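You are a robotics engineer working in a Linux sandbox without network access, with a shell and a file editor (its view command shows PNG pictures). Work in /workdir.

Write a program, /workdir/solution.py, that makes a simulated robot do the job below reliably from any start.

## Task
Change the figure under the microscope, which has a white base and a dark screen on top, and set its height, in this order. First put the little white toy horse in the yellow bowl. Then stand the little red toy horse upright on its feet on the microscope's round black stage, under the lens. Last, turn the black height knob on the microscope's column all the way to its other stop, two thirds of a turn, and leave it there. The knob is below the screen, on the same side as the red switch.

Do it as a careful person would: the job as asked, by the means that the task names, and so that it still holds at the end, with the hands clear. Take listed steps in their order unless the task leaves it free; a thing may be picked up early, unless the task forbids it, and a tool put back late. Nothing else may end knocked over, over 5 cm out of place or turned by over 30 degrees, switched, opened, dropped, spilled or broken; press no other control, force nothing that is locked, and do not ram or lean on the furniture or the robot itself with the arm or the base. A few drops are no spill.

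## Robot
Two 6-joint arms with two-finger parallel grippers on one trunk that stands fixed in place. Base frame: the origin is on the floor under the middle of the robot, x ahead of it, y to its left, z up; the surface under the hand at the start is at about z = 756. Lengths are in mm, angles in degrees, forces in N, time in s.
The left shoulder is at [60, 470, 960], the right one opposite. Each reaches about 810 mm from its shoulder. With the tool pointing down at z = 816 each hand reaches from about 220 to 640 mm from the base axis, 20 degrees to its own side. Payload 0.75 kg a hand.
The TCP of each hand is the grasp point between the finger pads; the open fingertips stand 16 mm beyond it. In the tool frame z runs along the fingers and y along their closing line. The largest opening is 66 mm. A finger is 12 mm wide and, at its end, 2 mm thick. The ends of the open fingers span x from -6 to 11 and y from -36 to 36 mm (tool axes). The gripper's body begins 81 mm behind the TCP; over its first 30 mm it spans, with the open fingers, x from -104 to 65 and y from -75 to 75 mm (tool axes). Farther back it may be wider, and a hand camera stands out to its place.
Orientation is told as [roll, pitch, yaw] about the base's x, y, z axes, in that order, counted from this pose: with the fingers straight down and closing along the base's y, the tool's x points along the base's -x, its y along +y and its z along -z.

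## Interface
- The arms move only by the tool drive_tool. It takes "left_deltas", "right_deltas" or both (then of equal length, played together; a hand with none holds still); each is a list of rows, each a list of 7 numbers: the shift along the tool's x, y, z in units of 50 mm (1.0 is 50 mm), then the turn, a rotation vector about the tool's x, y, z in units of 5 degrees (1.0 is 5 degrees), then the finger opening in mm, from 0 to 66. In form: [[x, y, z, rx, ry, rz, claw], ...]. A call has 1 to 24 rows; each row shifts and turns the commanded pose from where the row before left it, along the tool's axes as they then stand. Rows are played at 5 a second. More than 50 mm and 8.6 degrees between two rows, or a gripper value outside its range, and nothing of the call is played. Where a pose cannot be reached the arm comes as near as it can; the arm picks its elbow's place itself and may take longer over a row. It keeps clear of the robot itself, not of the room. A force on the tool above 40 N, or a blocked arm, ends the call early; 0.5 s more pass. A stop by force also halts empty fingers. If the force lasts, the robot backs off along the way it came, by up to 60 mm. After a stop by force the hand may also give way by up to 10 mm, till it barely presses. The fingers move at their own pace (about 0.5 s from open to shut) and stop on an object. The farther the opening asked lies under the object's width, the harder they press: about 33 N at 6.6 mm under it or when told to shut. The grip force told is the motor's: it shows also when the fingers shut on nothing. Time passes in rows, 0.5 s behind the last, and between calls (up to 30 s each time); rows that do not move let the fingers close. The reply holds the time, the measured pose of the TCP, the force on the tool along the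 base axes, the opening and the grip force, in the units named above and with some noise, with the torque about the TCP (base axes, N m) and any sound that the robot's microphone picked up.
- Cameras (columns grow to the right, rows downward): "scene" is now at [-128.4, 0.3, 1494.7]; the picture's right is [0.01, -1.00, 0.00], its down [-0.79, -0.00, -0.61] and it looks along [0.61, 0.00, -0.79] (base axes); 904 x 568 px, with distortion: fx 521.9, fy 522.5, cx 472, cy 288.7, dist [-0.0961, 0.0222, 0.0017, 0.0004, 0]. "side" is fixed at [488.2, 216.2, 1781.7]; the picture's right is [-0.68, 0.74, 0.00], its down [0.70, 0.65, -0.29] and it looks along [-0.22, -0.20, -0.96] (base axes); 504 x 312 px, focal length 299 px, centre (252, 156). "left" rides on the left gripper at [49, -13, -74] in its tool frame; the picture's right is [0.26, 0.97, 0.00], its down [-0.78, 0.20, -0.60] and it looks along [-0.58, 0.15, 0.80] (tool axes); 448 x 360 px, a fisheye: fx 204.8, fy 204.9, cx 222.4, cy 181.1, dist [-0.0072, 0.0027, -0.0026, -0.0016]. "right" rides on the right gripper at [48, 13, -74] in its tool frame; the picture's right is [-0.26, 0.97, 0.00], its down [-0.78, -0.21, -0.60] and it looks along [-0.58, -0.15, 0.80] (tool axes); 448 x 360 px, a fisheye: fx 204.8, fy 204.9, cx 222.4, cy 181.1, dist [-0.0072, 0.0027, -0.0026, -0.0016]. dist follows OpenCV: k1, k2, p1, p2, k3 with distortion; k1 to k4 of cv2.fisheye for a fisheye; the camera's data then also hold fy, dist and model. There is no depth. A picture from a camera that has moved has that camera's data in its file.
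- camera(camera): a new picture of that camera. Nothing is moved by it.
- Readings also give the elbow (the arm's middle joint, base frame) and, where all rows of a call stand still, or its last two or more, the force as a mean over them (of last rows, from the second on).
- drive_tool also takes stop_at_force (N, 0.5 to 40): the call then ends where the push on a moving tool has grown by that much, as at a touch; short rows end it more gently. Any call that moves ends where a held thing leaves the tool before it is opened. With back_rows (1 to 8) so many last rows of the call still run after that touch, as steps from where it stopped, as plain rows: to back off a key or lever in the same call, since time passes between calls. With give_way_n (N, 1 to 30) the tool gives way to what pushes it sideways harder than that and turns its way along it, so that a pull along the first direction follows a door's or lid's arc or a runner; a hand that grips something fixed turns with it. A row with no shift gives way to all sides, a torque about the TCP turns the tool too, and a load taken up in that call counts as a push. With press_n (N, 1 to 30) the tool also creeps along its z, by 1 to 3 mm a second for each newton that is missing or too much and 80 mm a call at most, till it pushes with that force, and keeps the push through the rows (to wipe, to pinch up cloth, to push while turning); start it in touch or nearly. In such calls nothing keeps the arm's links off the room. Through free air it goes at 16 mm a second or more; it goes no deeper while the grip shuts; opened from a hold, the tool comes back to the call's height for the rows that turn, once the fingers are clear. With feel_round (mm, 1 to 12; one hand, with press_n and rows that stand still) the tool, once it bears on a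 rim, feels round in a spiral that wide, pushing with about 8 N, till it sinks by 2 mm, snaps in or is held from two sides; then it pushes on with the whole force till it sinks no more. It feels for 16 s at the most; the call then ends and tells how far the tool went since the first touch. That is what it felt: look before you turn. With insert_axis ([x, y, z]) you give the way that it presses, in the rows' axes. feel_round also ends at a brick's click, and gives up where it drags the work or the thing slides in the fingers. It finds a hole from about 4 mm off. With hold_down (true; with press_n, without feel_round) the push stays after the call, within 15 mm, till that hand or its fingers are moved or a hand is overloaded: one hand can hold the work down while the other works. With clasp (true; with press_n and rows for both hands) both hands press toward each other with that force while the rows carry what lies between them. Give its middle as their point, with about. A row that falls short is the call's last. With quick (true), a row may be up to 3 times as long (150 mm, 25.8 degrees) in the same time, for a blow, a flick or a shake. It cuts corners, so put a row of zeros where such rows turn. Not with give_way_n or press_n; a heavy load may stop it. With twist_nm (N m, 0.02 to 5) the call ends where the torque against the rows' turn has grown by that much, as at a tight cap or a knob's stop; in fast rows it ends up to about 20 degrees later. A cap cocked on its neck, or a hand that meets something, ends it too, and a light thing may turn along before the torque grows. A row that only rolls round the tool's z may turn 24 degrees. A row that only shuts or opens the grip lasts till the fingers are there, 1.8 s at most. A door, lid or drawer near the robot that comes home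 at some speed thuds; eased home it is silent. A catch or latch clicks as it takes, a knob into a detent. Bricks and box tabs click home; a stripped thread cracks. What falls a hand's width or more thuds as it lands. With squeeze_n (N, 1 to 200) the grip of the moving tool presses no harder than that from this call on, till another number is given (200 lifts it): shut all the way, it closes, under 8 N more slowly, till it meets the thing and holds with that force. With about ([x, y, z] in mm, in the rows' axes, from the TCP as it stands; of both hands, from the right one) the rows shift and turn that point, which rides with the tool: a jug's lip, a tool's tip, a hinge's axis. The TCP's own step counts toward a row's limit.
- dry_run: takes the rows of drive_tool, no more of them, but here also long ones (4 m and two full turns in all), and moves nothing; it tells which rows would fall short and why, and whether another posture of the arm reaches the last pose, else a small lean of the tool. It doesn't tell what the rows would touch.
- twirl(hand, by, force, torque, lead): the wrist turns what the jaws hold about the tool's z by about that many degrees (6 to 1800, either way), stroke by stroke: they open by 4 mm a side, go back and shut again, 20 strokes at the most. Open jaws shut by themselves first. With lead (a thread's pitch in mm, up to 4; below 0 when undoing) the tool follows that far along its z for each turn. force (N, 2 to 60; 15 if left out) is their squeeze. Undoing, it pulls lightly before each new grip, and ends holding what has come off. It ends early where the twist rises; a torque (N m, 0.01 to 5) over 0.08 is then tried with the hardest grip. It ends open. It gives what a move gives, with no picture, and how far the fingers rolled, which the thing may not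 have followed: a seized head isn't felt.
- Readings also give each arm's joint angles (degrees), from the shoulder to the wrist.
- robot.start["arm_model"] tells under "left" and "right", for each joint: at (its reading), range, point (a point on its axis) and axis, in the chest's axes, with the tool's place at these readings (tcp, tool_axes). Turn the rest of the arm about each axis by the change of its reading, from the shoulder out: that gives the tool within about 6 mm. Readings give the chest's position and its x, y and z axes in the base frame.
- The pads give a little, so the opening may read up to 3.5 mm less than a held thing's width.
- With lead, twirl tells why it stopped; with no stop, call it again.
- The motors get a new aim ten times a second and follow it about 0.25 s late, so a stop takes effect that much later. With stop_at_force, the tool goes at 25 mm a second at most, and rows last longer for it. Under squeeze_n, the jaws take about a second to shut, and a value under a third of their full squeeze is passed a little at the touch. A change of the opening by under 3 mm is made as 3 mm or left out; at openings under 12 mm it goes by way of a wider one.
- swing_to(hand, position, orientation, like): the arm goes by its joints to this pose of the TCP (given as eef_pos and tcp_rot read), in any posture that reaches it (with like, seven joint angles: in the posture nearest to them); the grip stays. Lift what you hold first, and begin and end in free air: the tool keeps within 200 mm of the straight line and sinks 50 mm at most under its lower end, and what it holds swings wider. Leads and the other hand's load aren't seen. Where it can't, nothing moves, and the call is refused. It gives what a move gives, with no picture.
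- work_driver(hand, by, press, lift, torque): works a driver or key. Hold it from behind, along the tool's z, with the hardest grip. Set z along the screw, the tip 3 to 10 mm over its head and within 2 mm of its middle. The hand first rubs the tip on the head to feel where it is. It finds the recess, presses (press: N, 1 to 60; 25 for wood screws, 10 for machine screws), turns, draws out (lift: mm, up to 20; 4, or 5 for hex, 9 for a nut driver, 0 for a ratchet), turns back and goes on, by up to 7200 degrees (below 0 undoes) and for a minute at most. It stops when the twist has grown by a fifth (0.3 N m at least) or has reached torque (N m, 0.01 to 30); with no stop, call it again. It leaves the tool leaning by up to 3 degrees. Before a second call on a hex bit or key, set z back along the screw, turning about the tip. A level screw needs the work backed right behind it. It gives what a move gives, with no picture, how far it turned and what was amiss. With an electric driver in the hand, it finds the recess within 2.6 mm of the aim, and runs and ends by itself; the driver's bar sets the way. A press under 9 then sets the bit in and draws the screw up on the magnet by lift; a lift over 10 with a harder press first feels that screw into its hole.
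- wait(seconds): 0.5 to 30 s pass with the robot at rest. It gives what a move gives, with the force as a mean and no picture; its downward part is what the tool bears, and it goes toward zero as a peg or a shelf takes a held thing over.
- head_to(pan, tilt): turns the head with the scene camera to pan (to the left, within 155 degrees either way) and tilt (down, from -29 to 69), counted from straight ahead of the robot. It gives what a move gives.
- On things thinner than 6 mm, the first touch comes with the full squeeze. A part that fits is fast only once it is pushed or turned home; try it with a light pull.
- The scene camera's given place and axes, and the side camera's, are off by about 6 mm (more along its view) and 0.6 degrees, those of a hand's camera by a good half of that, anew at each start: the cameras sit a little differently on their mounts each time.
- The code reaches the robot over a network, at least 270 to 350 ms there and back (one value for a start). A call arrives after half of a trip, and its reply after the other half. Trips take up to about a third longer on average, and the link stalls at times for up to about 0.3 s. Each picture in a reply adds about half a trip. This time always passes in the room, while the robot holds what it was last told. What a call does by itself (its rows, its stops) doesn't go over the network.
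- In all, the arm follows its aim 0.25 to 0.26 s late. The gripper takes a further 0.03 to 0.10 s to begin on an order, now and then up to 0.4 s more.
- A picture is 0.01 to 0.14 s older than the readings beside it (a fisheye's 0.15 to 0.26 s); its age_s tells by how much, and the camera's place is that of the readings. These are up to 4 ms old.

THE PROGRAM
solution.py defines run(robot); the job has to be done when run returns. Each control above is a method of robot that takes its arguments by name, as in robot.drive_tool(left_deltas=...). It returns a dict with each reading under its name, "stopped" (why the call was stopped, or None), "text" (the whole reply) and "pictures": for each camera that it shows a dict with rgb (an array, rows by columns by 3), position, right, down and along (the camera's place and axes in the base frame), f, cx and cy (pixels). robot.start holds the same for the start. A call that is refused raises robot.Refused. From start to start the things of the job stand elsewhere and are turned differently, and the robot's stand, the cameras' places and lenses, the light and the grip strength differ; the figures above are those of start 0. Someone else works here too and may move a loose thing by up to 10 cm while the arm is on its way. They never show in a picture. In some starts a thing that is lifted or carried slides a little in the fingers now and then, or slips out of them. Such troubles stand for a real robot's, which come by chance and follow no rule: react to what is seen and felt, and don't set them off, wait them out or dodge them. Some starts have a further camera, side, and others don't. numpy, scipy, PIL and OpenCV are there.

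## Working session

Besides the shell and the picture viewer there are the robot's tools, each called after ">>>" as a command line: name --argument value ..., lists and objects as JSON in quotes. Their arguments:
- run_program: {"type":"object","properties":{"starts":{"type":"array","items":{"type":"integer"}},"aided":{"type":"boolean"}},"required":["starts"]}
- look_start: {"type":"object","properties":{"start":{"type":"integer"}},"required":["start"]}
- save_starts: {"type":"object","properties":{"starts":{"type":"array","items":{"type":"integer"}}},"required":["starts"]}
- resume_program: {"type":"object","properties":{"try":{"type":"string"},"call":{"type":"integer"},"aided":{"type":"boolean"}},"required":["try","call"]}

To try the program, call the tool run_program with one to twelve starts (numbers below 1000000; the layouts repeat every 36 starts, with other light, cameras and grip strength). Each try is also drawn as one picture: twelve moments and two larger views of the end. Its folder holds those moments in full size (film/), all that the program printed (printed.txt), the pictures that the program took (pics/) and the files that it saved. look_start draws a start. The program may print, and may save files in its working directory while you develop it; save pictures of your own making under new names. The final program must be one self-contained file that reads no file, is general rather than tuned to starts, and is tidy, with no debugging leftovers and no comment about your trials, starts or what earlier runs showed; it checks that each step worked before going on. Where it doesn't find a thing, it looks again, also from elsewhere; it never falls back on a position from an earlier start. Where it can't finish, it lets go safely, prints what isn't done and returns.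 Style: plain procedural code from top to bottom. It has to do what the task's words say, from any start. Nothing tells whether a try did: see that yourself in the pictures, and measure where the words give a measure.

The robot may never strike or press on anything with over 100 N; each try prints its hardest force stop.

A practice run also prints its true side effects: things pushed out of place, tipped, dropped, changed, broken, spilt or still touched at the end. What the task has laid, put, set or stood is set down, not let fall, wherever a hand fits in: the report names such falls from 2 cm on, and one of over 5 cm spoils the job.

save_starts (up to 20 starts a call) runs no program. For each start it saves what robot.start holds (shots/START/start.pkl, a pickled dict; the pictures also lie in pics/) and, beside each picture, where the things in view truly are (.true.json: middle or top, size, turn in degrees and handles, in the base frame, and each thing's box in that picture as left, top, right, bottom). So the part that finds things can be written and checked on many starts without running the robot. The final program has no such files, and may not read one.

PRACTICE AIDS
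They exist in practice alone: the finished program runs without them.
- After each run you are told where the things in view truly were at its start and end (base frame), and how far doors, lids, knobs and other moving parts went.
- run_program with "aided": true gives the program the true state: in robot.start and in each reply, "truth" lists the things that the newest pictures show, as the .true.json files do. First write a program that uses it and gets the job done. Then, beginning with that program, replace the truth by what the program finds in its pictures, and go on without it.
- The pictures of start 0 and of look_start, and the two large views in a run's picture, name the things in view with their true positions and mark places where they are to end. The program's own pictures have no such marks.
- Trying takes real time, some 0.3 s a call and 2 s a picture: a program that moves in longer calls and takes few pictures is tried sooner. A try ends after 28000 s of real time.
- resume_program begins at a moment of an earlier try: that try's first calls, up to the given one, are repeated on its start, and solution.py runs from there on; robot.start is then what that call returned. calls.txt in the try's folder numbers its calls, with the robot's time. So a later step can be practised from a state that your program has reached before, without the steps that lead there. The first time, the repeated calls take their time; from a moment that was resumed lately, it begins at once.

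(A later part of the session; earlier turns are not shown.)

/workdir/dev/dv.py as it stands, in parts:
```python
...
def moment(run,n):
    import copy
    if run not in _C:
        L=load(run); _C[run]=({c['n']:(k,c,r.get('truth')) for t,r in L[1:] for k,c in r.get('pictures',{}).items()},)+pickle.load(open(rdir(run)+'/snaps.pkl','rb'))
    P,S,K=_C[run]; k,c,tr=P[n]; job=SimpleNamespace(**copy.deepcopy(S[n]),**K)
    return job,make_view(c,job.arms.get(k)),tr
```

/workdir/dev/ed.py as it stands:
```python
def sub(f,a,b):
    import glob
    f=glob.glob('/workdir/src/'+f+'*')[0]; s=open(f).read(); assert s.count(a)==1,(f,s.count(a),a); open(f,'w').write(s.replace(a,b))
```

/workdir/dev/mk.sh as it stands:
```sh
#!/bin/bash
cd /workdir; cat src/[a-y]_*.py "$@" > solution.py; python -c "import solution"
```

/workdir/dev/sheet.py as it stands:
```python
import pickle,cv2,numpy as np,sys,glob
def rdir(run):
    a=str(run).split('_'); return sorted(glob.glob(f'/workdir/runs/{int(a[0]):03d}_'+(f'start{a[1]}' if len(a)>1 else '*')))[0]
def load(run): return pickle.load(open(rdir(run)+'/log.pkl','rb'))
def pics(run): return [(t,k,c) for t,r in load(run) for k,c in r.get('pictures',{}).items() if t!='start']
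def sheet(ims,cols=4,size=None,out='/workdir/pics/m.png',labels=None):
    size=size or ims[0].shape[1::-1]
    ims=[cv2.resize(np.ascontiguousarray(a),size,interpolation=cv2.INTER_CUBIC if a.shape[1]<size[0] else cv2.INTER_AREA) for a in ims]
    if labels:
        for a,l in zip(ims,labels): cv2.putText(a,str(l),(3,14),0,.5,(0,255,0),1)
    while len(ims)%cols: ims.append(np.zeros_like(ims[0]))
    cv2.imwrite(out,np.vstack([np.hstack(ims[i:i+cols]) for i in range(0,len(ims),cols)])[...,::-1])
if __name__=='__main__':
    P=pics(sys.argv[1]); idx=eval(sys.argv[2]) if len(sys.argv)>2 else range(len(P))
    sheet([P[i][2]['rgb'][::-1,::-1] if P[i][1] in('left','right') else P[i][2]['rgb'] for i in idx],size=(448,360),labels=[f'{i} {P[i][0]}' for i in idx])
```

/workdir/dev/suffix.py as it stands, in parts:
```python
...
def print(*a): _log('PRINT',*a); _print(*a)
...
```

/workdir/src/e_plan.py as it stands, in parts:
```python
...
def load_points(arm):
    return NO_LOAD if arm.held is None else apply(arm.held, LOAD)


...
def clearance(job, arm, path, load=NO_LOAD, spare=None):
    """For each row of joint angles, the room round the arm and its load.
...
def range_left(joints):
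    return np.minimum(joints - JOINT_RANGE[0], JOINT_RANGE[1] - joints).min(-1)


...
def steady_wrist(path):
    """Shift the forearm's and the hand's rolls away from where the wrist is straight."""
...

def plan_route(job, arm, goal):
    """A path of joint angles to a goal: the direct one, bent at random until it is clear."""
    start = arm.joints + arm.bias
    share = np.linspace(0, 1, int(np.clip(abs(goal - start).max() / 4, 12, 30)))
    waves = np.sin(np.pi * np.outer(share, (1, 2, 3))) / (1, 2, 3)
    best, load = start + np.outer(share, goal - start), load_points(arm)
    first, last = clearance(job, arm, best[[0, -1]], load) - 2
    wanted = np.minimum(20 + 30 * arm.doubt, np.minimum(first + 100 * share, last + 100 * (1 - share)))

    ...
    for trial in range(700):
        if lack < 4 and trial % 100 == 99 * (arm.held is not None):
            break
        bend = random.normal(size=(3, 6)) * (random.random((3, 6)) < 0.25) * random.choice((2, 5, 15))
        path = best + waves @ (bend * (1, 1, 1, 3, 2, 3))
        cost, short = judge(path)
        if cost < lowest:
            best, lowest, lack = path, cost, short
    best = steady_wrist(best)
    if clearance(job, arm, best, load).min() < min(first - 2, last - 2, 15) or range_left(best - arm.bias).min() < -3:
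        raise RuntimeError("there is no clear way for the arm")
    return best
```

```bash
cd /workdir; cat src/a_geometry.py src/b_vision.py
```

```text
"""Swap the toy horse under the microscope, then turn the height knob to its other stop.

Things are found by matching the outlines of simple solid models to the pictures. The head
camera finds them roughly. The hand cameras then tell where they are relative to the fingers,
which also corrects the arms' readings. Poses are 4 x 4 matrices, in mm and degrees.
"""
from itertools import product
from types import SimpleNamespace

import cv2
import numpy as np
from numpy.linalg import inv, norm
from scipy import ndimage
from scipy.spatial import ConvexHull
from scipy.spatial.transform import Rotation

X, Y, Z = 0, 1, 2
UP = np.array([0.0, 0.0, 1.0])
DESK = 756.0


# ---------------------------------------------------------------- geometry

def shift(x=0.0, y=0.0, z=0.0):
    pose = np.eye(4)
    pose[:3, 3] = x, y, z
    return pose


def spin(axis, angle):
    """A turn about a coordinate axis; an array of angles gives a stack of poses."""
    angle = np.radians(angle)
    i, j = (axis + 1) % 3, (axis + 2) % 3
    pose = np.zeros(np.shape(angle) + (4, 4)) + np.eye(4)
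    pose[..., i, i] = pose[..., j, j] = np.cos(angle)
    pose[..., j, i], pose[..., i, j] = np.sin(angle), -np.sin(angle)
    return pose


def nudge(step):
    """The pose for a step of six numbers: a shift and a rotation vector."""
    pose = shift(*step[:3])
    pose[:3, :3] = cv2.Rodrigues(np.radians(step[3:]))[0]
    return pose


def step_between(a, b):
    """The step that leads from pose a to pose b, in the axes of a."""
    change = inv(a) @ b
    return np.r_[change[:3, 3], Rotation.from_matrix(change[:3, :3]).as_rotvec(degrees=True)]


def apply(pose, points):
    return np.asarray(points, float) @ pose[:3, :3].T + pose[:3, 3]


def unit(vectors):
    return vectors / (norm(vectors, axis=-1, keepdims=True) + 1e-12)


def heading(vector):
    return np.degrees(np.arctan2(vector[Y], vector[X]))


def angle_between(a, b):
    return np.degrees(np.arctan2(norm(np.cross(a, b)), np.dot(a, b)))


def aim(azimuth, dip):
    """The tool pointing along a heading and below the level, with its closing line level."""
    return spin(Z, azimuth) @ spin(Y, 90 + dip)


# ---------------------------------------------------------------- models

def ball(count):
    index = np.arange(count) + 0.5
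    height, angle = 1 - 2 * index / count, index * np.pi * (3 - np.sqrt(5))
    radius = np.sqrt(1 - height ** 2)
    return np.c_[radius * np.cos(angle), radius * np.sin(angle), height]


def box(low, high, rounding=0.0):
    corners = np.array(list(product(*zip(np.add(low, rounding), np.subtract(high, rounding)))))
    return (corners[:, None] + rounding * ball(60)).reshape(-1, 3) if rounding else corners


def ring(centre, radius, axis=(0, 0, 1), count=40):
    first = unit(np.cross(axis, (1, 0, 0)))
    second = unit(np.cross(axis, first))
    angle = np.linspace(0, 2 * np.pi, count, endpoint=False)[:, None]
    return centre + radius * (np.cos(angle) * first + np.sin(angle) * second)


def rod(a, b, radius):
    return np.vstack([ring(end, radius, np.subtract(b, a)) for end in (a, b)])


def part(points, colour, weight=1.0):
    """A convex piece of a thing. The weight tells how far its outline can be trusted."""
    hull = ConvexHull(points)
    return SimpleNamespace(points=hull.points[hull.vertices], colour=colour, weight=weight,
                           planes=np.unique(hull.equations.round(4), axis=0))


def points_of(thing):
    return np.vstack([piece.points for piece in thing])


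def horse(colour):
    """A toy horse about the middle of its body, with x toward its head."""
    pieces = [ball(400) * (20, 8.4, 8.8),
              rod((15.2, 0, 3), (20.7, 0, 16.6), 3.5),
              ball(200) * (7.1, 4.2, 4.3) + (24.9, 0, 20.3)]
    pieces += [rod((x, y, -20.4), (x, y, -4), 2.8) for x in (-12.9, 12.9) for y in (-5.5, 5.5)]
    return [part(points, colour) for points in pieces]


def fingers(gap):
    """Blade, knuckle and slider of both fingers, in the tool frame."""
    blade = np.array([(10.5, 0.5, 16), (0.8, 0.1, 15.7), (10.5, 1.5, 16), (0.8, 1.1, 15.7),
                      (-25.3, 7.3, -57), (-25.3, 20, -57), (22.4, 24.8, -40.4),
                      (22.4, 6, -40.4), (22.4, 7, -60)])
    pieces = [(blade, 1.0), (rod((19.8, 6, -50.8), (19.8, 25.7, -50.8), 10), 0.2),
              (box((-17, 7, -80), (22, 29, -59)), 0.0)]
    return [part((points + (0, gap / 2, 0)) * (1, side, 1), "slate", weight)
            for side in (1, -1) for points, weight in pieces]


# The microscope's frame lies on the desk under the lens, with x toward the column.
STAGE_HEIGHT = 16.0
BASE = part(box((-60, -75, 0), (110, 75, 16.2), 6.3), "white")
BASE_TOP = part(box((-54, -69, 15), (104, 69, 16)), "white")
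STAGE = part(rod((0, 0, 16), (0, 0, 16.3), 39.4), "black", 2.0)
PLATE = part(box((-49.6, -67.7, 16), (-21, -46.9, 16.5)), "black")
SWITCH = part(box((-46, -64, 16), (-26, -50, 24)), "red", 0.0)
LEVER = part(box((-44, -63, 24), (-33, -51, 34)), "red", 0.0)
LENS = part(rod((0, 0, 85), (0, 0, 199), 21.4), "black")
CARRIAGE = part(box((12, -24, 130), (81, 24, 174), 3.0), "white")
KNOB = part(rod((54.5, -25.5, 152), (54.5, -32.5, 152), 15.4), "black", 2.0)
KNOB_BAR = part(rod((54.5, -36, 152), (54.5, -48.5, 152), 12), "black", 0.0)
COLUMN = part(box((72.4, -13.6, 16), (96.7, 13.6, 228)), "steel", 0.0)
SCREEN = part(box((-14, -69.4, 200), (2.5, 69.4, 289), 3.0), "black", 0.7)
MICROSCOPE = [BASE, STAGE, PLATE, SWITCH, LEVER, LENS, CARRIAGE, KNOB, KNOB_BAR, COLUMN, SCREEN]

BOWL = [part(np.vstack([ring((0, 0, z), radius) for z, radius in
                        ((0, 23), (10, 33), (25, 48), (40, 53), (51, 54.5))]), "yellow")]
BOWL_HOLLOW = [part(rod((0, 0, 8), (0, 0, 35), 30), "yellow")]
BOWL_MOUTH = [part(rod((0, 0, 50), (0, 0, 51), 45), "yellow")]
WHITE_HORSE, RED_HORSE = horse("white"), horse("red")
THINGS = {"bowl": BOWL, "white horse": WHITE_HORSE, "red horse": RED_HORSE}

# A horse rests on its feet, on either side or on its nose.
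HORSE_RESTS = [np.eye(4), spin(X, 95), spin(X, -95), spin(Y, 67)]


# ---------------------------------------------------------------- pictures

def pixels(view, points):
    """Where points, given in the camera's frame, fall in the picture."""
    lens = view.picture
    k = lens.get("dist", np.zeros(5))
    x, y, z = np.moveaxis(points, -1, 0)
    if lens.get("model") == "fisheye":
        radius = np.hypot(x, y) + 1e-9
        angle = np.arctan2(radius, z)
        scale = angle * np.polyval([k[3], k[2], k[1], k[0], 1], angle ** 2) / radius
        u, v = x * scale, y * scale
    else:
        x, y = x / np.maximum(z, 1), y / np.maximum(z, 1)
        square = np.minimum(x * x + y * y, 2)
        scale = np.polyval([k[4], k[1], k[0], 1], square)
        u = x * scale + 2 * k[2] * x * y + k[3] * (square + 2 * x * x)
        v = y * scale + 2 * k[3] * x * y + k[2] * (square + 2 * y * y)
    return np.stack([lens["f"] * u + lens["cx"], lens.get("fy", lens["f"]) * v + lens["cy"]], -1)


def sample(image, at):
    return ndimage.map_coordinates(image, [at[..., 1], at[..., 0]], order=1, mode="nearest")


def shades(rgb):
    """For each colour, an image in which things of that colour stand out brightly."""
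    red, green, blue = cv2.split(cv2.GaussianBlur(rgb.astype(np.float32) / 255, (0, 0), 0.8))
    light = np.sqrt(0.15 * red + 0.3 * green + 0.55 * blue)
    hue = (np.minimum(red, green) - blue) / (abs(np.maximum(red, green) - blue) + 0.06)
    return {"white": light, "black": -light, "slate": 0.3 * blue - 1.8 * red,
            "red": np.clip((red - 1.6 * green + 0.6 * blue) / (red + 0.1), 0.15, 0.6),
            "yellow": np.maximum(hue * np.sqrt(green), 0.25), "wood": (red - blue) / (red + 0.1)}


def tint(view, colour):
    """An image that is above zero where the picture has a colour."""
    if colour == "white":
        return np.minimum(view.shades["white"] - 0.45, 0.3 - view.shades["wood"])
    return view.shades[colour] - (0.25 if colour == "red" else 0.32)


def outline(view, points, spacing=3.0):
    """Points every few pixels along the outline of a convex piece, in the camera's frame."""
    rays = unit(points)
    middle = unit(rays.mean(0))
    for _ in range(20):
        farthest = rays[np.argmin(rays @ middle)]
        if farthest @ middle > 0.2:
            break
        middle = unit(middle + 0.15 * farthest)
    across = unit(np.cross(middle, (0.3, 0.9, 0.1)))
    flat = rays @ np.c_[across, np.cross(middle, across)] / np.maximum(rays @ middle, 0.02)[:, None]
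    corners = cv2.convexHull(np.float32(1000 * flat), returnPoints=False)[:, 0]
    corners = np.r_[corners, corners[0]]
    run = np.r_[0, np.cumsum(norm(np.diff(rays[corners], axis=0), axis=1))] * view.picture["f"]
    stops = np.linspace(0, run[-1], max(12, int(run[-1] / spacing)), endpoint=False)
    return np.stack([np.interp(stops, run, column) for column in points[corners].T], 1)


def covered(view, thing, pose, margin):
    """The pixels that a thing covers, grown by a margin; its pose is in the camera's frame."""
    mask = np.zeros(view.picture["rgb"].shape[:2], np.uint8)
    for piece in thing:
        border = pixels(view, outline(view, apply(pose, piece.points)))
        cv2.fillPoly(mask, [np.int32(np.clip(border, -5000, 5000).round())], 1)
    return cv2.dilate(mask, np.ones((2 * margin + 1, 2 * margin + 1), np.uint8)) > 0


def make_view(picture, arm=None):
    """A picture with its shades and the mask of the pixels that show the room."""
    pose = shift(*picture["position"])
    axes = np.transpose([picture["right"], picture["down"], picture["along"]])
    pose[:3, :3] = Rotation.from_matrix(axes).as_matrix()
    view = SimpleNamespace(picture=picture, pose=pose, arm=arm, shades=shades(picture["rgb"]))
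    view.free = np.zeros(picture["rgb"].shape[:2], np.float32)
    view.free[3:-3, 3:-3] = 1
    if picture.get("model") == "fisheye":
        row, column = np.indices(view.free.shape)
        view.free[np.hypot(column - picture["cx"], row - picture["cy"]) > 1.05 * picture["f"]] = 0
    if arm:
        view.joints = nearest_posture(arm, pose @ inv(arm.mount), arm.joints)
        view.free[covered(view, fingers(arm.gap), inv(arm.eye), 4)] = 0
    return view


def camera_pose(view, error=0.0):
    """Where the camera truly is; a hand camera's place depends on the arm's joint errors."""
    if not view.arm:
        return view.pose
    return forward(view.arm, view.joints + view.arm.bias + error) @ view.arm.eye


# ---------------------------------------------------------------- matching models to pictures

def entry(piece, pose, points):
    """How far along the lines of sight to the points a piece begins: 1 is at the point."""
    local = inv(pose)
    normals, offsets = piece.planes[:, :3], piece.planes[:, 3]
    slope = points @ local[:3, :3].T @ normals.T + 1e-12
    crossing = -(normals @ local[:3, 3] + offsets) / slope
    near = np.where(slope < 0, crossing, 0).max(1)
    far = np.where(slope > 0, crossing, np.inf).min(1)
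    return np.where(near < far, near, np.inf)


def visible_edges(view, things, poses):
    """The outline points that are not hidden; against another thing of their colour, they are faint."""
    placed = [(owner, piece) for owner, thing in enumerate(things) for piece in thing]
    rows = []
    for owner, piece in placed:
        if not piece.weight:
            continue
        points = outline(view, apply(poses[owner], piece.points))
        at = pixels(view, points)
        normals = unit(np.roll(at, -1, 0) - np.roll(at, 1, 0))[:, ::-1] * (1, -1)
        nearest, alike = np.full(len(at), np.inf), np.full(len(at), -1)
        for other_owner, other in placed:
            if other is not piece:
                depth = entry(other, poses[other_owner], points)
                alike[depth < nearest] = other_owner if other.colour == piece.colour else -1
                nearest = np.minimum(nearest, depth)
        shown = (unit(points)[:, Z] > 0.3) & (nearest > 0.985) & (alike != owner)
        labels = np.tile([owner, list(view.shades).index(piece.colour), piece.weight], (len(at), 1))
        rows.append(np.c_[apply(inv(poses[owner]), points), normals, labels, alike >= 0][shown])
    rows = np.vstack(rows)
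    return SimpleNamespace(points=rows[:, :3], normal=rows[:, 3:5], owner=rows[:, 5].astype(int),
                           shade=rows[:, 6].astype(int), weight=rows[:, 7], faint=rows[:, 8] > 0)


def edge_model(view, things, place, guess):
    """The visible edges for a guess, with their pixels and how these move with the guess."""
    edges = visible_edges(view, things, place(guess))
    trials = []
    for change in np.vstack([0 * guess, np.eye(len(guess))]):
        poses = np.array(place(guess + 1e-3 * change))[edges.owner]
        seen = np.einsum("nij,nj->ni", poses[:, :3, :3], edges.points) + poses[:, :3, 3]
        trials.append(pixels(view, seen))
    edges.at, edges.scale = trials[0], view.picture["f"] / norm(seen, axis=1)
    edges.slope = (np.stack(trials[1:], -1) - trials[0][..., None]) / 1e-3
    return edges


def shades_at(view, edges, at):
    """For each edge, the values of its own shade at a row of pixels."""
    values = np.zeros(at.shape[:2])
    for index, image in enumerate(view.shades.values()):
        values[edges.shade == index] = sample(image, at[edges.shade == index])
    return values


def find_edges(view, edges, radius):
    """For each model edge, the distance along its normal to the picture's edge, and its contrast."""
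    steps = np.arange(-radius - 1.5, radius + 1.6, 0.5)
    line = edges.at[:, None] + steps[:, None] * edges.normal[:, None]
    profile = shades_at(view, edges, line)
    drop = (profile[:, :-4] - profile[:, 4:]) * (sample(view.free, line[:, 2:-2]) > 0.9)
    drop[edges.faint] = abs(drop[edges.faint])
    before, here, after = drop[:, :-2], drop[:, 1:-1], drop[:, 2:]
    peaks = np.where((here >= before) & (here >= after) & (before * after > 0), here, 0)
    exact = steps[3:-3] + 0.25 * (after - before) / np.maximum(2 * here - before - after, 1e-6)
    best = np.arange(len(line)), (peaks * np.exp(-(steps[3:-3] / radius) ** 2)).argmax(1)
    return np.clip(exact[best], -radius, radius), peaks[best]


def support_of(view, edges):
    """The share of the first thing's outline along which the picture has an edge."""
    across = np.maximum(1.5, 1.2 * edges.scale)[:, None] * edges.normal
    along = across[:, ::-1] * (1, -1)
    shade = shades_at(view, edges, edges.at[:, None] + np.stack([across, -across, along, -along], 1))
    step, drift = abs(shade[:, 0] - shade[:, 1]), abs(shade[:, 2] - shade[:, 3])
    own = edges.owner == 0
    shown = own & (sample(view.free, edges.at) > 0.9)
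    sharp = (step > np.where(edges.faint, 0.01, 0.02)) & (drift < 0.7 * step)
    return (shown & sharp).sum() / max(shown.sum(), own.sum() / 3 + 5)


def rough_fit(view, edges, guess, scatter):
    """Breed random guesses toward the one whose outlines lie on the most edges."""
    random = np.random.default_rng(0)
    smooth = np.array([cv2.GaussianBlur(image, (0, 0), 1.5) for image in view.shades.values()])
    down, right = np.gradient(smooth, axis=(1, 2)) * view.free
    trials = guess + scatter * random.normal(size=(6000, len(guess)))
    for scatter in scatter * np.array([0.4, 0.2, 0.1, 0.05]):
        at = edges.at + np.tensordot(trials - guess, edges.slope, (1, 2))
        column, row = np.moveaxis(np.clip(at + 0.5, 0, np.flip(view.free.shape) - 1).astype(int), -1, 0)
        drop = -(right[edges.shade, row, column] * edges.normal[:, 0]
                 + down[edges.shade, row, column] * edges.normal[:, 1])
        drop[:, edges.faint] = 1.5 * abs(drop[:, edges.faint])
        score = np.clip(drop / 0.04, -0.3, 1) @ edges.weight - 0.5 * (trials ** 2).sum(1)
        best = trials[np.argsort(-score)[:50]]
        trials = np.vstack([best, best.repeat(40, 0) + scatter * random.normal(size=(2000, len(guess)))])
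    return best[0]


def fit(view, things, place, spread):
    """Find the errors for which the things' outlines match the picture.

    place(errors) gives the things' poses in the camera's frame, and spread the errors' likely
    sizes. Returns the errors and the support that the picture gives to the first thing.
    """
    def scaled(guess):
        return place(guess * spread)

    guess = np.zeros(len(spread))
    for scatter in (1.2, 0.3):
        guess = rough_fit(view, edge_model(view, things, scaled, guess), guess, scatter)
    for radius in (8, 6, 4, 3, 2.5, 2.5):
        edges = edge_model(view, things, scaled, guess)
        distance, contrast = find_edges(view, edges, radius)
        slope = np.einsum("ni,nik->nk", edges.normal, edges.slope)
        trust = edges.weight * np.clip(contrast / 0.1, 0, 1) ** 2
        change = 0 * guess
        for _ in range(5):
            weighted = slope.T * trust / (1 + ((distance - slope @ change) * 3 / radius) ** 2) ** 2
            change = np.linalg.solve(weighted @ slope + 2 * np.eye(len(guess)),
                                     weighted @ distance - 2 * guess)
        guess = guess + change
    return guess * spread, support_of(view, edge_model(view, things, scaled, guess))


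def moved(pose, step):
    """A pose shifted along, and turned in place about, the base's axes."""
    return shift(*pose[:3, 3]) @ nudge(step) @ shift(*-pose[:3, 3]) @ pose


def resting(thing, turn, height):
    """The pose in which a thing, turned like this, lies on a level surface."""
    return shift(z=height - apply(turn, points_of(thing))[:, Z].min()) @ turn


def grain(image, faintest):
    """The directions of an image's edges as doubled angles, whichever side is the brighter."""
    down, right = np.gradient(cv2.GaussianBlur(np.float32(image), (0, 0), 0.7))
    return np.dstack([right ** 2 - down ** 2, 2 * right * down] / (right ** 2 + down ** 2 + faintest ** 2))


def scan(view, thing, turns, centre, reach, ignore=False, plain=False):
    """Slide a thing's silhouette over the level surface round a centre.

    Colour counts where it is not to be ignored, and faint edges count on plain ground.
    Returns the best pose for each of the turns, the best of all first.
    """
    camera = camera_pose(view)
    eye = camera[:3, 3]
    cell = np.clip(norm(eye - centre) / view.picture["f"], 1, 2) * (1 + (reach > 100))
    poses = [shift(*centre[:2]) @ resting(thing, turn, centre[Z]) for turn in turns]

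    def shadow(points):
        return (eye + (points - eye) * (centre[Z] - eye[Z]) / (points[:, 2:] - eye[Z]) - centre)[:, :2] / cell

    half = int(min(150, 5 + max(abs(shadow(apply(pose, points_of(thing)))).max() for pose in poses)))
    line = cell * np.arange(-half - int(reach / cell), half + int(reach / cell) + 1)
    at = pixels(view, apply(inv(camera), centre + np.stack(np.meshgrid(line, line, 0), -1)[:, :, 0]))
    valid = sample(view.free * np.logical_not(ignore), at)
    top = sample(tint(view, thing[0].colour), at) * valid
    blur = 0.12 * np.ptp(points_of(thing), axis=0).max() / cell
    top -= valid * cv2.GaussianBlur(top, (0, 0), blur) / (cv2.GaussianBlur(valid, (0, 0), blur) + 1e-3)
    faint = grain(sample(view.shades["white"], at), 0.008) * sample(view.free * plain, at)[..., None]
    top = np.dstack([top, 0.3 * faint]).astype(np.float32)
    found = []
    for pose in poses:
        template = np.zeros((2 * half + 1, 2 * half + 1), np.uint8)
        for piece in thing:
            corners = cv2.convexHull(np.int32(16 * (shadow(apply(pose, piece.points)) + half)))
            cv2.fillConvexPoly(template, corners, int(piece.colour == thing[0].colour), shift=4)
        layers = np.dstack([template, grain(template, 0.25)]).astype(np.float32)
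        _, score, _, spot = cv2.minMaxLoc(cv2.matchTemplate(top, layers, cv2.TM_CCORR))
        found.append((score / np.sqrt(template.sum() + 1), shift(*line[np.add(spot, half)]) @ pose))
    return [pose for _, pose in sorted(found, key=lambda item: -item[0])]
```

```bash
cd /workdir; cat src/c_kin.py src/d_find.py
```

```text
# ---------------------------------------------------------------- the arms' geometry

UPPER_ARM, FOREARM, HAND = np.array([59.55, 0, 300]), 300.0, 199.7
FOREARM_BULK = [part(rod((0, 0, -40), (0, 0, FOREARM + 30), 35), "slate")]
HAND_BULK = [part(box((-30, -75, -108), (30, 75, -81)), "slate"),
             part(box((-104, -25, -140), (65, 25, -81)), "slate")]
JOINT_RANGE = np.array([(-175, -104, 2, -175, -105, -175), (175, 70, 178, 175, 126, 175)])


def elbow_pose(arm, joints):
    return (shift(*arm.shoulder) @ spin(Z, arm.side * joints[..., 0]) @ spin(Y, joints[..., 1])
            @ shift(*UPPER_ARM) @ spin(Y, joints[..., 2]))


def forward(arm, joints):
    """The tool's pose for six joint angles, or a stack of poses for rows of them."""
    return (elbow_pose(arm, joints) @ shift(z=FOREARM) @ spin(Z, arm.side * joints[..., 3])
            @ spin(Y, joints[..., 4]) @ spin(Z, arm.side * joints[..., 5]) @ shift(z=HAND))


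def tool_pose(arm):
    return forward(arm, arm.joints + arm.bias)


def postures(arm, pose):
    """The joint angles that put the tool at a pose, with the wrist bent one way or the other."""
    wrist = apply(pose, (0, 0, -HAND)) - arm.shoulder
    span, upper = norm(wrist), norm(UPPER_ARM)
    if not 100 < span < upper + FOREARM - 1:
        return []
    lean = angle_between(wrist, (0, 0, 1))
    lift = lean - np.degrees(np.arccos((upper ** 2 + span ** 2 - FOREARM ** 2) / (2 * upper * span)))
    fore = lean + np.degrees(np.arccos((FOREARM ** 2 + span ** 2 - upper ** 2) / (2 * FOREARM * span)))
    lift -= angle_between(UPPER_ARM, (0, 0, 1))
    rest = spin(Y, -fore) @ spin(Z, -heading(wrist)) @ pose
    return [np.array([arm.side * heading(wrist), lift, fore - lift,
                      arm.side * heading(bend * rest[:2, 2]),
                      bend * angle_between(rest[:3, 2], (0, 0, 1)),
                      arm.side * heading(bend * rest[2, :2] * (-1, 1))]) for bend in (1, -1)]


def nearest_posture(arm, pose, joints):
    options = postures(arm, pose)
    if not options:
        raise RuntimeError("a place is out of the arm's reach")
    return min(options, key=lambda option: abs(option - joints).sum())


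def tool_reading(reply, name):
    roll, pitch, yaw = reply[name + "_tcp_rot"]
    return shift(*reply[name + "_eef_pos"]) @ spin(Z, yaw) @ spin(Y, pitch) @ spin(X, roll) @ spin(Y, 180)


def read_arm(arm, reply):
    angles = np.delete(reply[arm.name + "_joint angles"], 2)
    solved = nearest_posture(arm, tool_reading(reply, arm.name), angles)
    arm.joints = solved if abs(solved - angles).max() < 1 else angles
    arm.gap = reply[arm.name + "_finger_gap"]


def make_arm(start, name):
    """An arm's state, with its camera's true place found from the fingers in its picture."""
    side = 1 if name == "right" else -1
    tool, view = tool_reading(start, name), make_view(start["pictures"][name])
    arm = SimpleNamespace(name=name, side=side, shoulder=np.array([60, -470 * side, 960]),
                          command=tool, opening=66.0, mount=inv(tool) @ view.pose, bias=np.zeros(6))
    read_arm(arm, start)
    usual = shift(*(50.7, 12.7 * side, -75) - arm.mount[:3, 3]) @ arm.mount
    view.free[300:] = 0
    error, _ = fit(view, [fingers(arm.gap)], lambda step: [inv(usual @ nudge(step))],
                   np.array([3, 3, 3, 0.3, 0.3, 0.3]))
    arm.eye = usual @ nudge(error)
    return arm


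# ---------------------------------------------------------------- finding things

JOINT_DOUBT = np.array([1.5, 1.5, 2.0, 3.5, 3.5, 3.0])
SEEN, WELL_SEEN = 0.5, 0.7
WORK_AREA = np.array([450, 0, DESK])
MAP_CORNER, MAP_CELL, MAP_SHAPE = np.array([200, -700, DESK]), 10.0, (70, 140, 30)


def look(job, camera):
    """A new view; in the head camera's, what the arms hide is masked."""
    view = make_view(job.robot.camera(camera=camera)["pictures"][camera], job.arms.get(camera))
    for arm in [] if view.arm else job.arms.values():
        view.free[covered(view, HAND_BULK + fingers(arm.gap), inv(view.pose) @ tool_pose(arm), 4)] = 0
        view.free[covered(view, FOREARM_BULK, inv(view.pose) @ elbow_pose(arm, arm.joints), 4)] = 0
    return view


def take_bearings(job, arm, needed=False):
    """Look with a hand camera; where it sees the microscope, correct the arm's joint errors by it."""
    view = look(job, arm.name)
    if arm.held is not None:
        view.free[covered(view, RED_HORSE, inv(arm.eye) @ arm.held, 3)] = 0
    for doubt in (arm.doubt, 1.2):
        error, support = fit(view, [MICROSCOPE], lambda e: [inv(camera_pose(view, e)) @ job.scope],
                             doubt * JOINT_DOUBT)
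        if support > WELL_SEEN:
            arm.bias, arm.doubt = arm.bias + error, 0.25
            return view
    if needed:
        raise RuntimeError("the microscope is not where it was expected")
    return view


def align(job, view, thing, pose, doubt=1.0):
    """Refine a thing's pose, and with it the joint errors of the arm that took the picture."""
    def place(error):
        camera = inv(camera_pose(view, error[6:12]))
        return [camera @ moved(pose, error[:6]), camera @ shift(*error[12:]) @ job.scope]

    spread = (8, 8, 0, 0, 0, 0) if thing is BOWL else (4, 4, 0, 0, 0, 8) if upright(pose) else (4, 4, 1, 5, 5, 8)
    joint_spread = JOINT_DOUBT * (view.arm.doubt if view.arm else 0)
    scope_spread = [0.03 * norm(pose[:3, 3] - job.scope[:3, 3])] * 3
    error, support = fit(view, [thing, MICROSCOPE], place, np.r_[doubt * np.array(spread), joint_spread, scope_spread])
    inside = covered(view, thing[:1], place(error)[0], 0) & (view.free > 0)
    if (tint(view, thing[0].colour)[inside] > 0).sum() <= 0.4 * inside.sum():
        support = 0.0
    return SimpleNamespace(support=support, pose=moved(pose, error[:6]), error=error[6:12])


def surface_under(job, point):
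    """The point of the desk, or of the microscope's base, below a point."""
    local = apply(inv(job.scope), point)[:2]
    on_base = np.all((local > BASE.points.min(0)[:2]) & (local < BASE.points.max(0)[:2]))
    return np.array([point[X], point[Y], DESK + STAGE_HEIGHT * on_base])


def turns_of(rests, step):
    return [spin(Z, yaw) @ rest for rest in rests for yaw in range(0, 360, step)]


def upright(pose):
    return pose[Z, Z] > 0.95


def find_microscope(view):
    camera = camera_pose(view)
    for guess in scan(view, [BASE, STAGE, PLATE], turns_of([np.eye(4)], 10), WORK_AREA, 250)[:4]:
        error, support = fit(view, [MICROSCOPE], lambda step: [inv(camera) @ moved(guess, step)],
                             np.array([8, 8, 8, 0.6, 0.6, 5]))
        if support > WELL_SEEN:
            pose = moved(guess, error)
            sight = pose[:3, 3] - camera[:3, 3]
            on_desk = pose[:3, 3] + sight * (DESK - pose[Z, 3]) / sight[Z]
            return shift(*on_desk) @ spin(Z, heading(pose[:, X]))
    return None


def find_bowl(job, view, centre, reach):
    for reach in (reach, 30):
        pose = scan(view, BOWL, [np.eye(4)], centre, reach)[0]
        centre = pose[:3, 3]
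    return align(job, view, BOWL, pose)


def best_match(job, view, figure, poses):
    """The best match for a horse among some poses, each also taken with head and tail swapped."""
    poses = poses + [pose @ spin(Z, 180) for pose in poses if abs(pose[Z, X]) < 0.5]
    matches = [align(job, view, figure, pose) for pose in poses]
    return max(matches, key=lambda match: match.support + 0.05 * upright(match.pose))


def surface_behind(job, view, pose):
    """Where a horse seen at a pose truly rests: the line of sight meets the base before the desk."""
    middle = pose[:3, 3]
    sight = middle - camera_pose(view)[:3, 3]
    foot = apply(pose, points_of(RED_HORSE))[:, Z].min()
    high, low = (middle + sight * (level - foot) / sight[Z] for level in (DESK + STAGE_HEIGHT, DESK))
    return max(np.r_[low[:2], DESK], surface_under(job, high), key=lambda spot: spot[Z])


def find_horse(job, view, figure, centre, reaches):
    """The best match for a horse, standing or fallen, looking ever farther from a centre."""
    camera = inv(camera_pose(view))
    scope = camera @ job.scope
    if figure is RED_HORSE:
        ignore, plains = covered(view, [SWITCH, LEVER], scope, 3), [False]
    else:
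        ignore = covered(view, [BASE, CARRIAGE, COLUMN, SCREEN], scope, 2)
        ignore &= ~ndimage.binary_erosion(covered(view, [STAGE], scope, 0), iterations=2)
        ignore |= covered(view, BOWL, camera @ job.places["bowl"], 2)
        bare = covered(view, [BASE_TOP], scope, 0) & ~covered(view, MICROSCOPE[1:], scope, 2)
        plains = [False, ndimage.binary_erosion(bare)]
    matches = []
    for reach, plain in product(reaches, plains):
        middle = surface_under(job, (min(centre[X], job.scope[X, 3] + 140 - reach), centre[Y], DESK))
        rough = scan(view, figure, turns_of(HORSE_RESTS, 30), middle, reach, ignore, plain)[0]
        poses = scan(view, figure, turns_of(HORSE_RESTS, 15), surface_behind(job, view, rough), 35, ignore, plain)
        standing, fallen = ([pose for pose in poses if upright(pose) == kind] for kind in (True, False))
        matches.append(best_match(job, view, figure, standing[:2] + fallen[:4]))
        if matches[-1].support > WELL_SEEN:
            break
        if reach > 100:
            ignore |= covered(view, figure, camera @ rough, 3)
    return max(matches, key=lambda match: match.support)


def white_in_bowl(job, view):
    """Whether the head camera sees a distinct white patch of about a horse's size in the bowl."""
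    bowl = inv(view.pose) @ job.places["bowl"]
    inside = covered(view, BOWL_HOLLOW, bowl, 0) & covered(view, BOWL_MOUTH, bowl, 0) & (view.free > 0)
    paler = ndimage.black_tophat(view.shades["wood"], int(30 * view.picture["f"] / norm(bowl[:3, 3])))
    patch = inside & (paler > 0.2) & (tint(view, "white") > 0)
    return patch.sum() > 0.25 * covered(view, WHITE_HORSE, bowl @ shift(z=28), 0).sum()


def map_clutter(job, view):
    """Distances to whatever else may stand on the desk, beside or behind the microscope."""
    red, _, blue = cv2.split(cv2.GaussianBlur(view.picture["rgb"].astype(np.float32), (0, 0), 1.5))
    cells = MAP_CORNER + MAP_CELL * np.moveaxis(np.indices(MAP_SHAPE), 0, -1)
    at = pixels(view, apply(inv(view.pose), cells))
    warmth = sample((red - blue) / (np.minimum(red, 140) + 30), at)
    strange = (warmth < 0.55 * np.median(warmth[:40, 30:-30, 0])) & (cells[..., X] > job.scope[X, 3])
    known = (covered(view, MICROSCOPE, inv(view.pose) @ job.scope, 6)
             | covered(view, BOWL, inv(view.pose) @ job.places["bowl"], 6))
    standing = np.cumprod(strange & (sample(np.float32(known), at) == 0), axis=Z)
    return (ndimage.distance_transform_edt(standing == 0) - 0.5) * MAP_CELL


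KNOB_HUB = shift(54.5, -48.5, 152) @ aim(90, 0)


def knob_angle(job, view):
    """Where the knob's white stripe points, clockwise from straight up."""
    angles = np.arange(-180, 180)
    strips = np.array(list(product(-np.arange(5.0, 14), np.arange(-4.5, 4.6, 0.5), [0], [1])))
    points = (inv(camera_pose(view)) @ job.scope @ KNOB_HUB @ spin(Z, angles) @ strips.T)[:, :3]
    light = sample(view.shades["white"], pixels(view, points.swapaxes(1, 2))).reshape(len(angles), 9, -1)
    ridge = (light[..., 5:-5] - np.maximum(light[..., :-10], light[..., 10:])).mean(1).max(1)
    if ridge.max() < 0.04:
        raise RuntimeError("the knob's pointer is not to be seen")
    return angles[ndimage.gaussian_filter1d(ridge, 3, mode="wrap").argmax()]
```

```bash
cd /workdir/dev; cat > w1.py <<'E'
from dv import *
job,view,tr=moment('24_10823',56)
arm=job.arms['right']
goal=np.array([73,45,91,101,-58,-52.])
print(clearance(job,arm,np.array([arm.joints+arm.bias,goal]),load_points(arm)),arm.doubt, arm.joints+arm.bias, arm.bias)
import inspect
src=open('/workdir/src/e_plan.py').read()
src=src[src.index('def plan_route'):].replace('raise RuntimeError("there is no clear way for the arm")','print("FAIL")').replace('    best = steady_wrist(best)\n','    print(trial,round(lack,1),round(lowest),end=" ")\n    best = steady_wrist(best)\n')
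exec(src)
for s in range(12):
    job.random=np.random.default_rng(s); t=time.time()
    p=plan_route(job,arm,goal); print(round(time.time()-t,1),clearance(job,arm,p,load_points(arm)).round().astype(int),range_left(p-arm.bias).min().round())
E
python w1.py
```

```text
[54.7 14.6] 0.25 [ -5.4  22.6 130.2 -88.8 -52.7  32. ] [-1.1  0.4  0.1 -1.  -2.7  0.5]
199 2.3 2040 1.4 [ 55  63  80  91 100 103  94  91  90  90  89  79  70  65  63  62  63  58  57  58  51  46  42  39  37  37  38  27  14  15] 25.0
699 4.1 1968 5.0 [55 47 48 56 67 78 75 71 64 54 44 38 34 32 31 30 30 34 30 32 34 32 33 37 33 31 27 19 12 15] 25.0
199 2.1 2043 1.5 [55 57 66 72 69 67 67 65 52 43 38 33 28 26 26 25 29 38 43 34 33 38 38 32 29 29 31 34 26 15] 21.0
199 1.0 1894 1.5 [55 50 53 55 56 55 51 49 49 50 51 48 47 46 46 46 46 38 32 31 29 28 27 28 28 29 25 19 15 15] 25.0
199 0.4 1889 1.4 [55 53 49 46 43 42 41 41 42 44 41 37 35 33 32 32 34 35 38 39 38 34 28 27 29 27 25 21 16 15] 25.0
99 3.5 2208 0.7 [55 42 37 37 48 47 44 44 48 46 46 48 51 54 46 43 42 44 50 49 41 36 35 36 30 23 29 28 15 15] 19.0
199 -0.7 1934 1.5 [55 62 67 70 73 74 72 68 64 59 55 52 49 48 49 51 54 59 65 71 66 59 57 47 41 38 35 26 17 15] 25.0
199 3.6 1990 1.4 [55 53 49 46 47 48 49 50 51 46 41 38 34 32 31 34 36 34 33 36 40 45 44 39 35 34 37 24 12 15] 25.0
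199 1.0 2118 1.4 [55 48 46 47 48 44 41 37 35 38 34 37 31 33 41 46 50 56 61 60 55 45 43 45 39 31 22 22 15 15] 5.0
399 1.5 1920 2.7 [55 50 57 54 44 43 40 38 41 43 42 44 40 39 39 35 34 36 34 32 33 35 32 31 32 28 24 18 15 15] 25.0
99 3.4 2187 0.6 [55 49 43 48 61 78 74 71 67 48 41 33 26 28 26 27 29 32 39 46 53 57 58 53 46 35 39 19 13 15] 25.0
699 4.7 2043 4.8 [55 57 63 58 52 49 46 45 43 40 36 32 29 27 27 28 30 34 41 49 56 55 44 37 37 30 34 34 11 15] 5.0
```

```bash
cd /workdir/dev; cat ed.py; python - <<'E'
from ed import sub
sub('e','''    if clearance(job, arm, best, load).min() < min(first - 2, last - 2, 15) or range_left(best - arm.bias).min() < -3:
''','''    tight = clearance(job, arm, best, load) < np.minimum(wanted / 2, wanted - 4)
    if tight.any() or range_left(best - arm.bias).min() < -3:
''')
sub('e','''        cost = (np.maximum(lack, 0) ** 2).sum() + 0.5 * norm(np.diff(track, axis=0), axis=1).sum()
''','''        length = norm(np.diff(track, axis=0), axis=1).sum() + 0.5 * norm(np.diff(path, axis=0), axis=1).sum()
        cost = (np.maximum(lack, 0) ** 2).sum() + 0.5 * length
''')
E
python w1.py; ./mk.sh dev/suffix.py
```

```text
def sub(f,a,b):
    import glob
    f=glob.glob('/workdir/src/'+f+'*')[0]; s=open(f).read(); assert s.count(a)==1,(f,s.count(a),a); open(f,'w').write(s.replace(a,b))
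[54.7 14.6] 0.25 [ -5.4  22.6 130.2 -88.8 -52.7  32. ] [-1.1  0.4  0.1 -1.  -2.7  0.5]
199 2.3 2129 1.5 [ 55  63  80  91 100 103  94  91  90  90  89  79  70  65  63  62  63  58  57  58  51  46  42  39  37  37  38  27  14  15] 25.0
699 4.1 2038 5.0 [55 47 48 56 67 78 75 71 64 54 44 38 34 32 31 30 30 34 30 32 34 32 33 37 33 31 27 19 12 15] 25.0
199 2.1 2136 1.4 [55 57 66 72 69 67 67 65 52 43 38 33 28 26 26 25 29 38 43 34 33 38 38 32 29 29 31 34 26 15] 21.0
199 1.3 1946 1.4 [55 51 53 51 51 51 52 50 48 45 43 41 40 39 39 39 39 37 32 30 28 27 27 27 27 27 23 18 15 15] 25.0
199 2.0 1959 1.4 [55 54 52 50 48 47 46 46 46 47 48 44 42 40 38 38 38 38 39 41 37 30 28 28 28 27 23 18 14 15] 25.0
99 2.8 2228 0.7 [55 41 38 41 52 48 41 34 29 26 25 26 29 33 39 46 53 58 56 54 47 40 32 26 26 32 38 35 13 15] 17.0
199 3.3 2015 1.4 [55 56 60 66 70 68 64 59 53 48 42 38 33 31 32 35 41 49 57 65 63 53 49 37 28 31 38 24 13 15] 25.0
199 3.6 2056 1.4 [55 53 49 46 47 48 49 50 51 46 41 38 34 32 31 34 36 34 33 36 40 45 44 39 35 34 37 24 12 15] 25.0
99 3.1 2279 0.7 [55 47 40 35 31 31 33 32 37 36 33 34 37 42 48 56 53 42 36 34 36 43 48 39 30 24 22 25 13 15] 2.0
699 3.7 2052 4.9 [55 57 63 65 61 57 55 54 49 45 43 39 34 31 31 30 30 34 36 39 43 44 39 39 36 27 21 24 12 15] 25.0
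99 3.4 2261 0.7 [55 49 43 48 61 78 74 71 67 48 41 33 26 28 26 27 29 32 39 46 53 57 58 53 46 35 39 19 13 15] 25.0
499 3.0 2084 3.4 [55 53 48 51 60 54 49 44 39 35 31 28 25 24 26 29 35 41 43 46 50 54 56 50 46 38 29 24 15 15] 17.0
```

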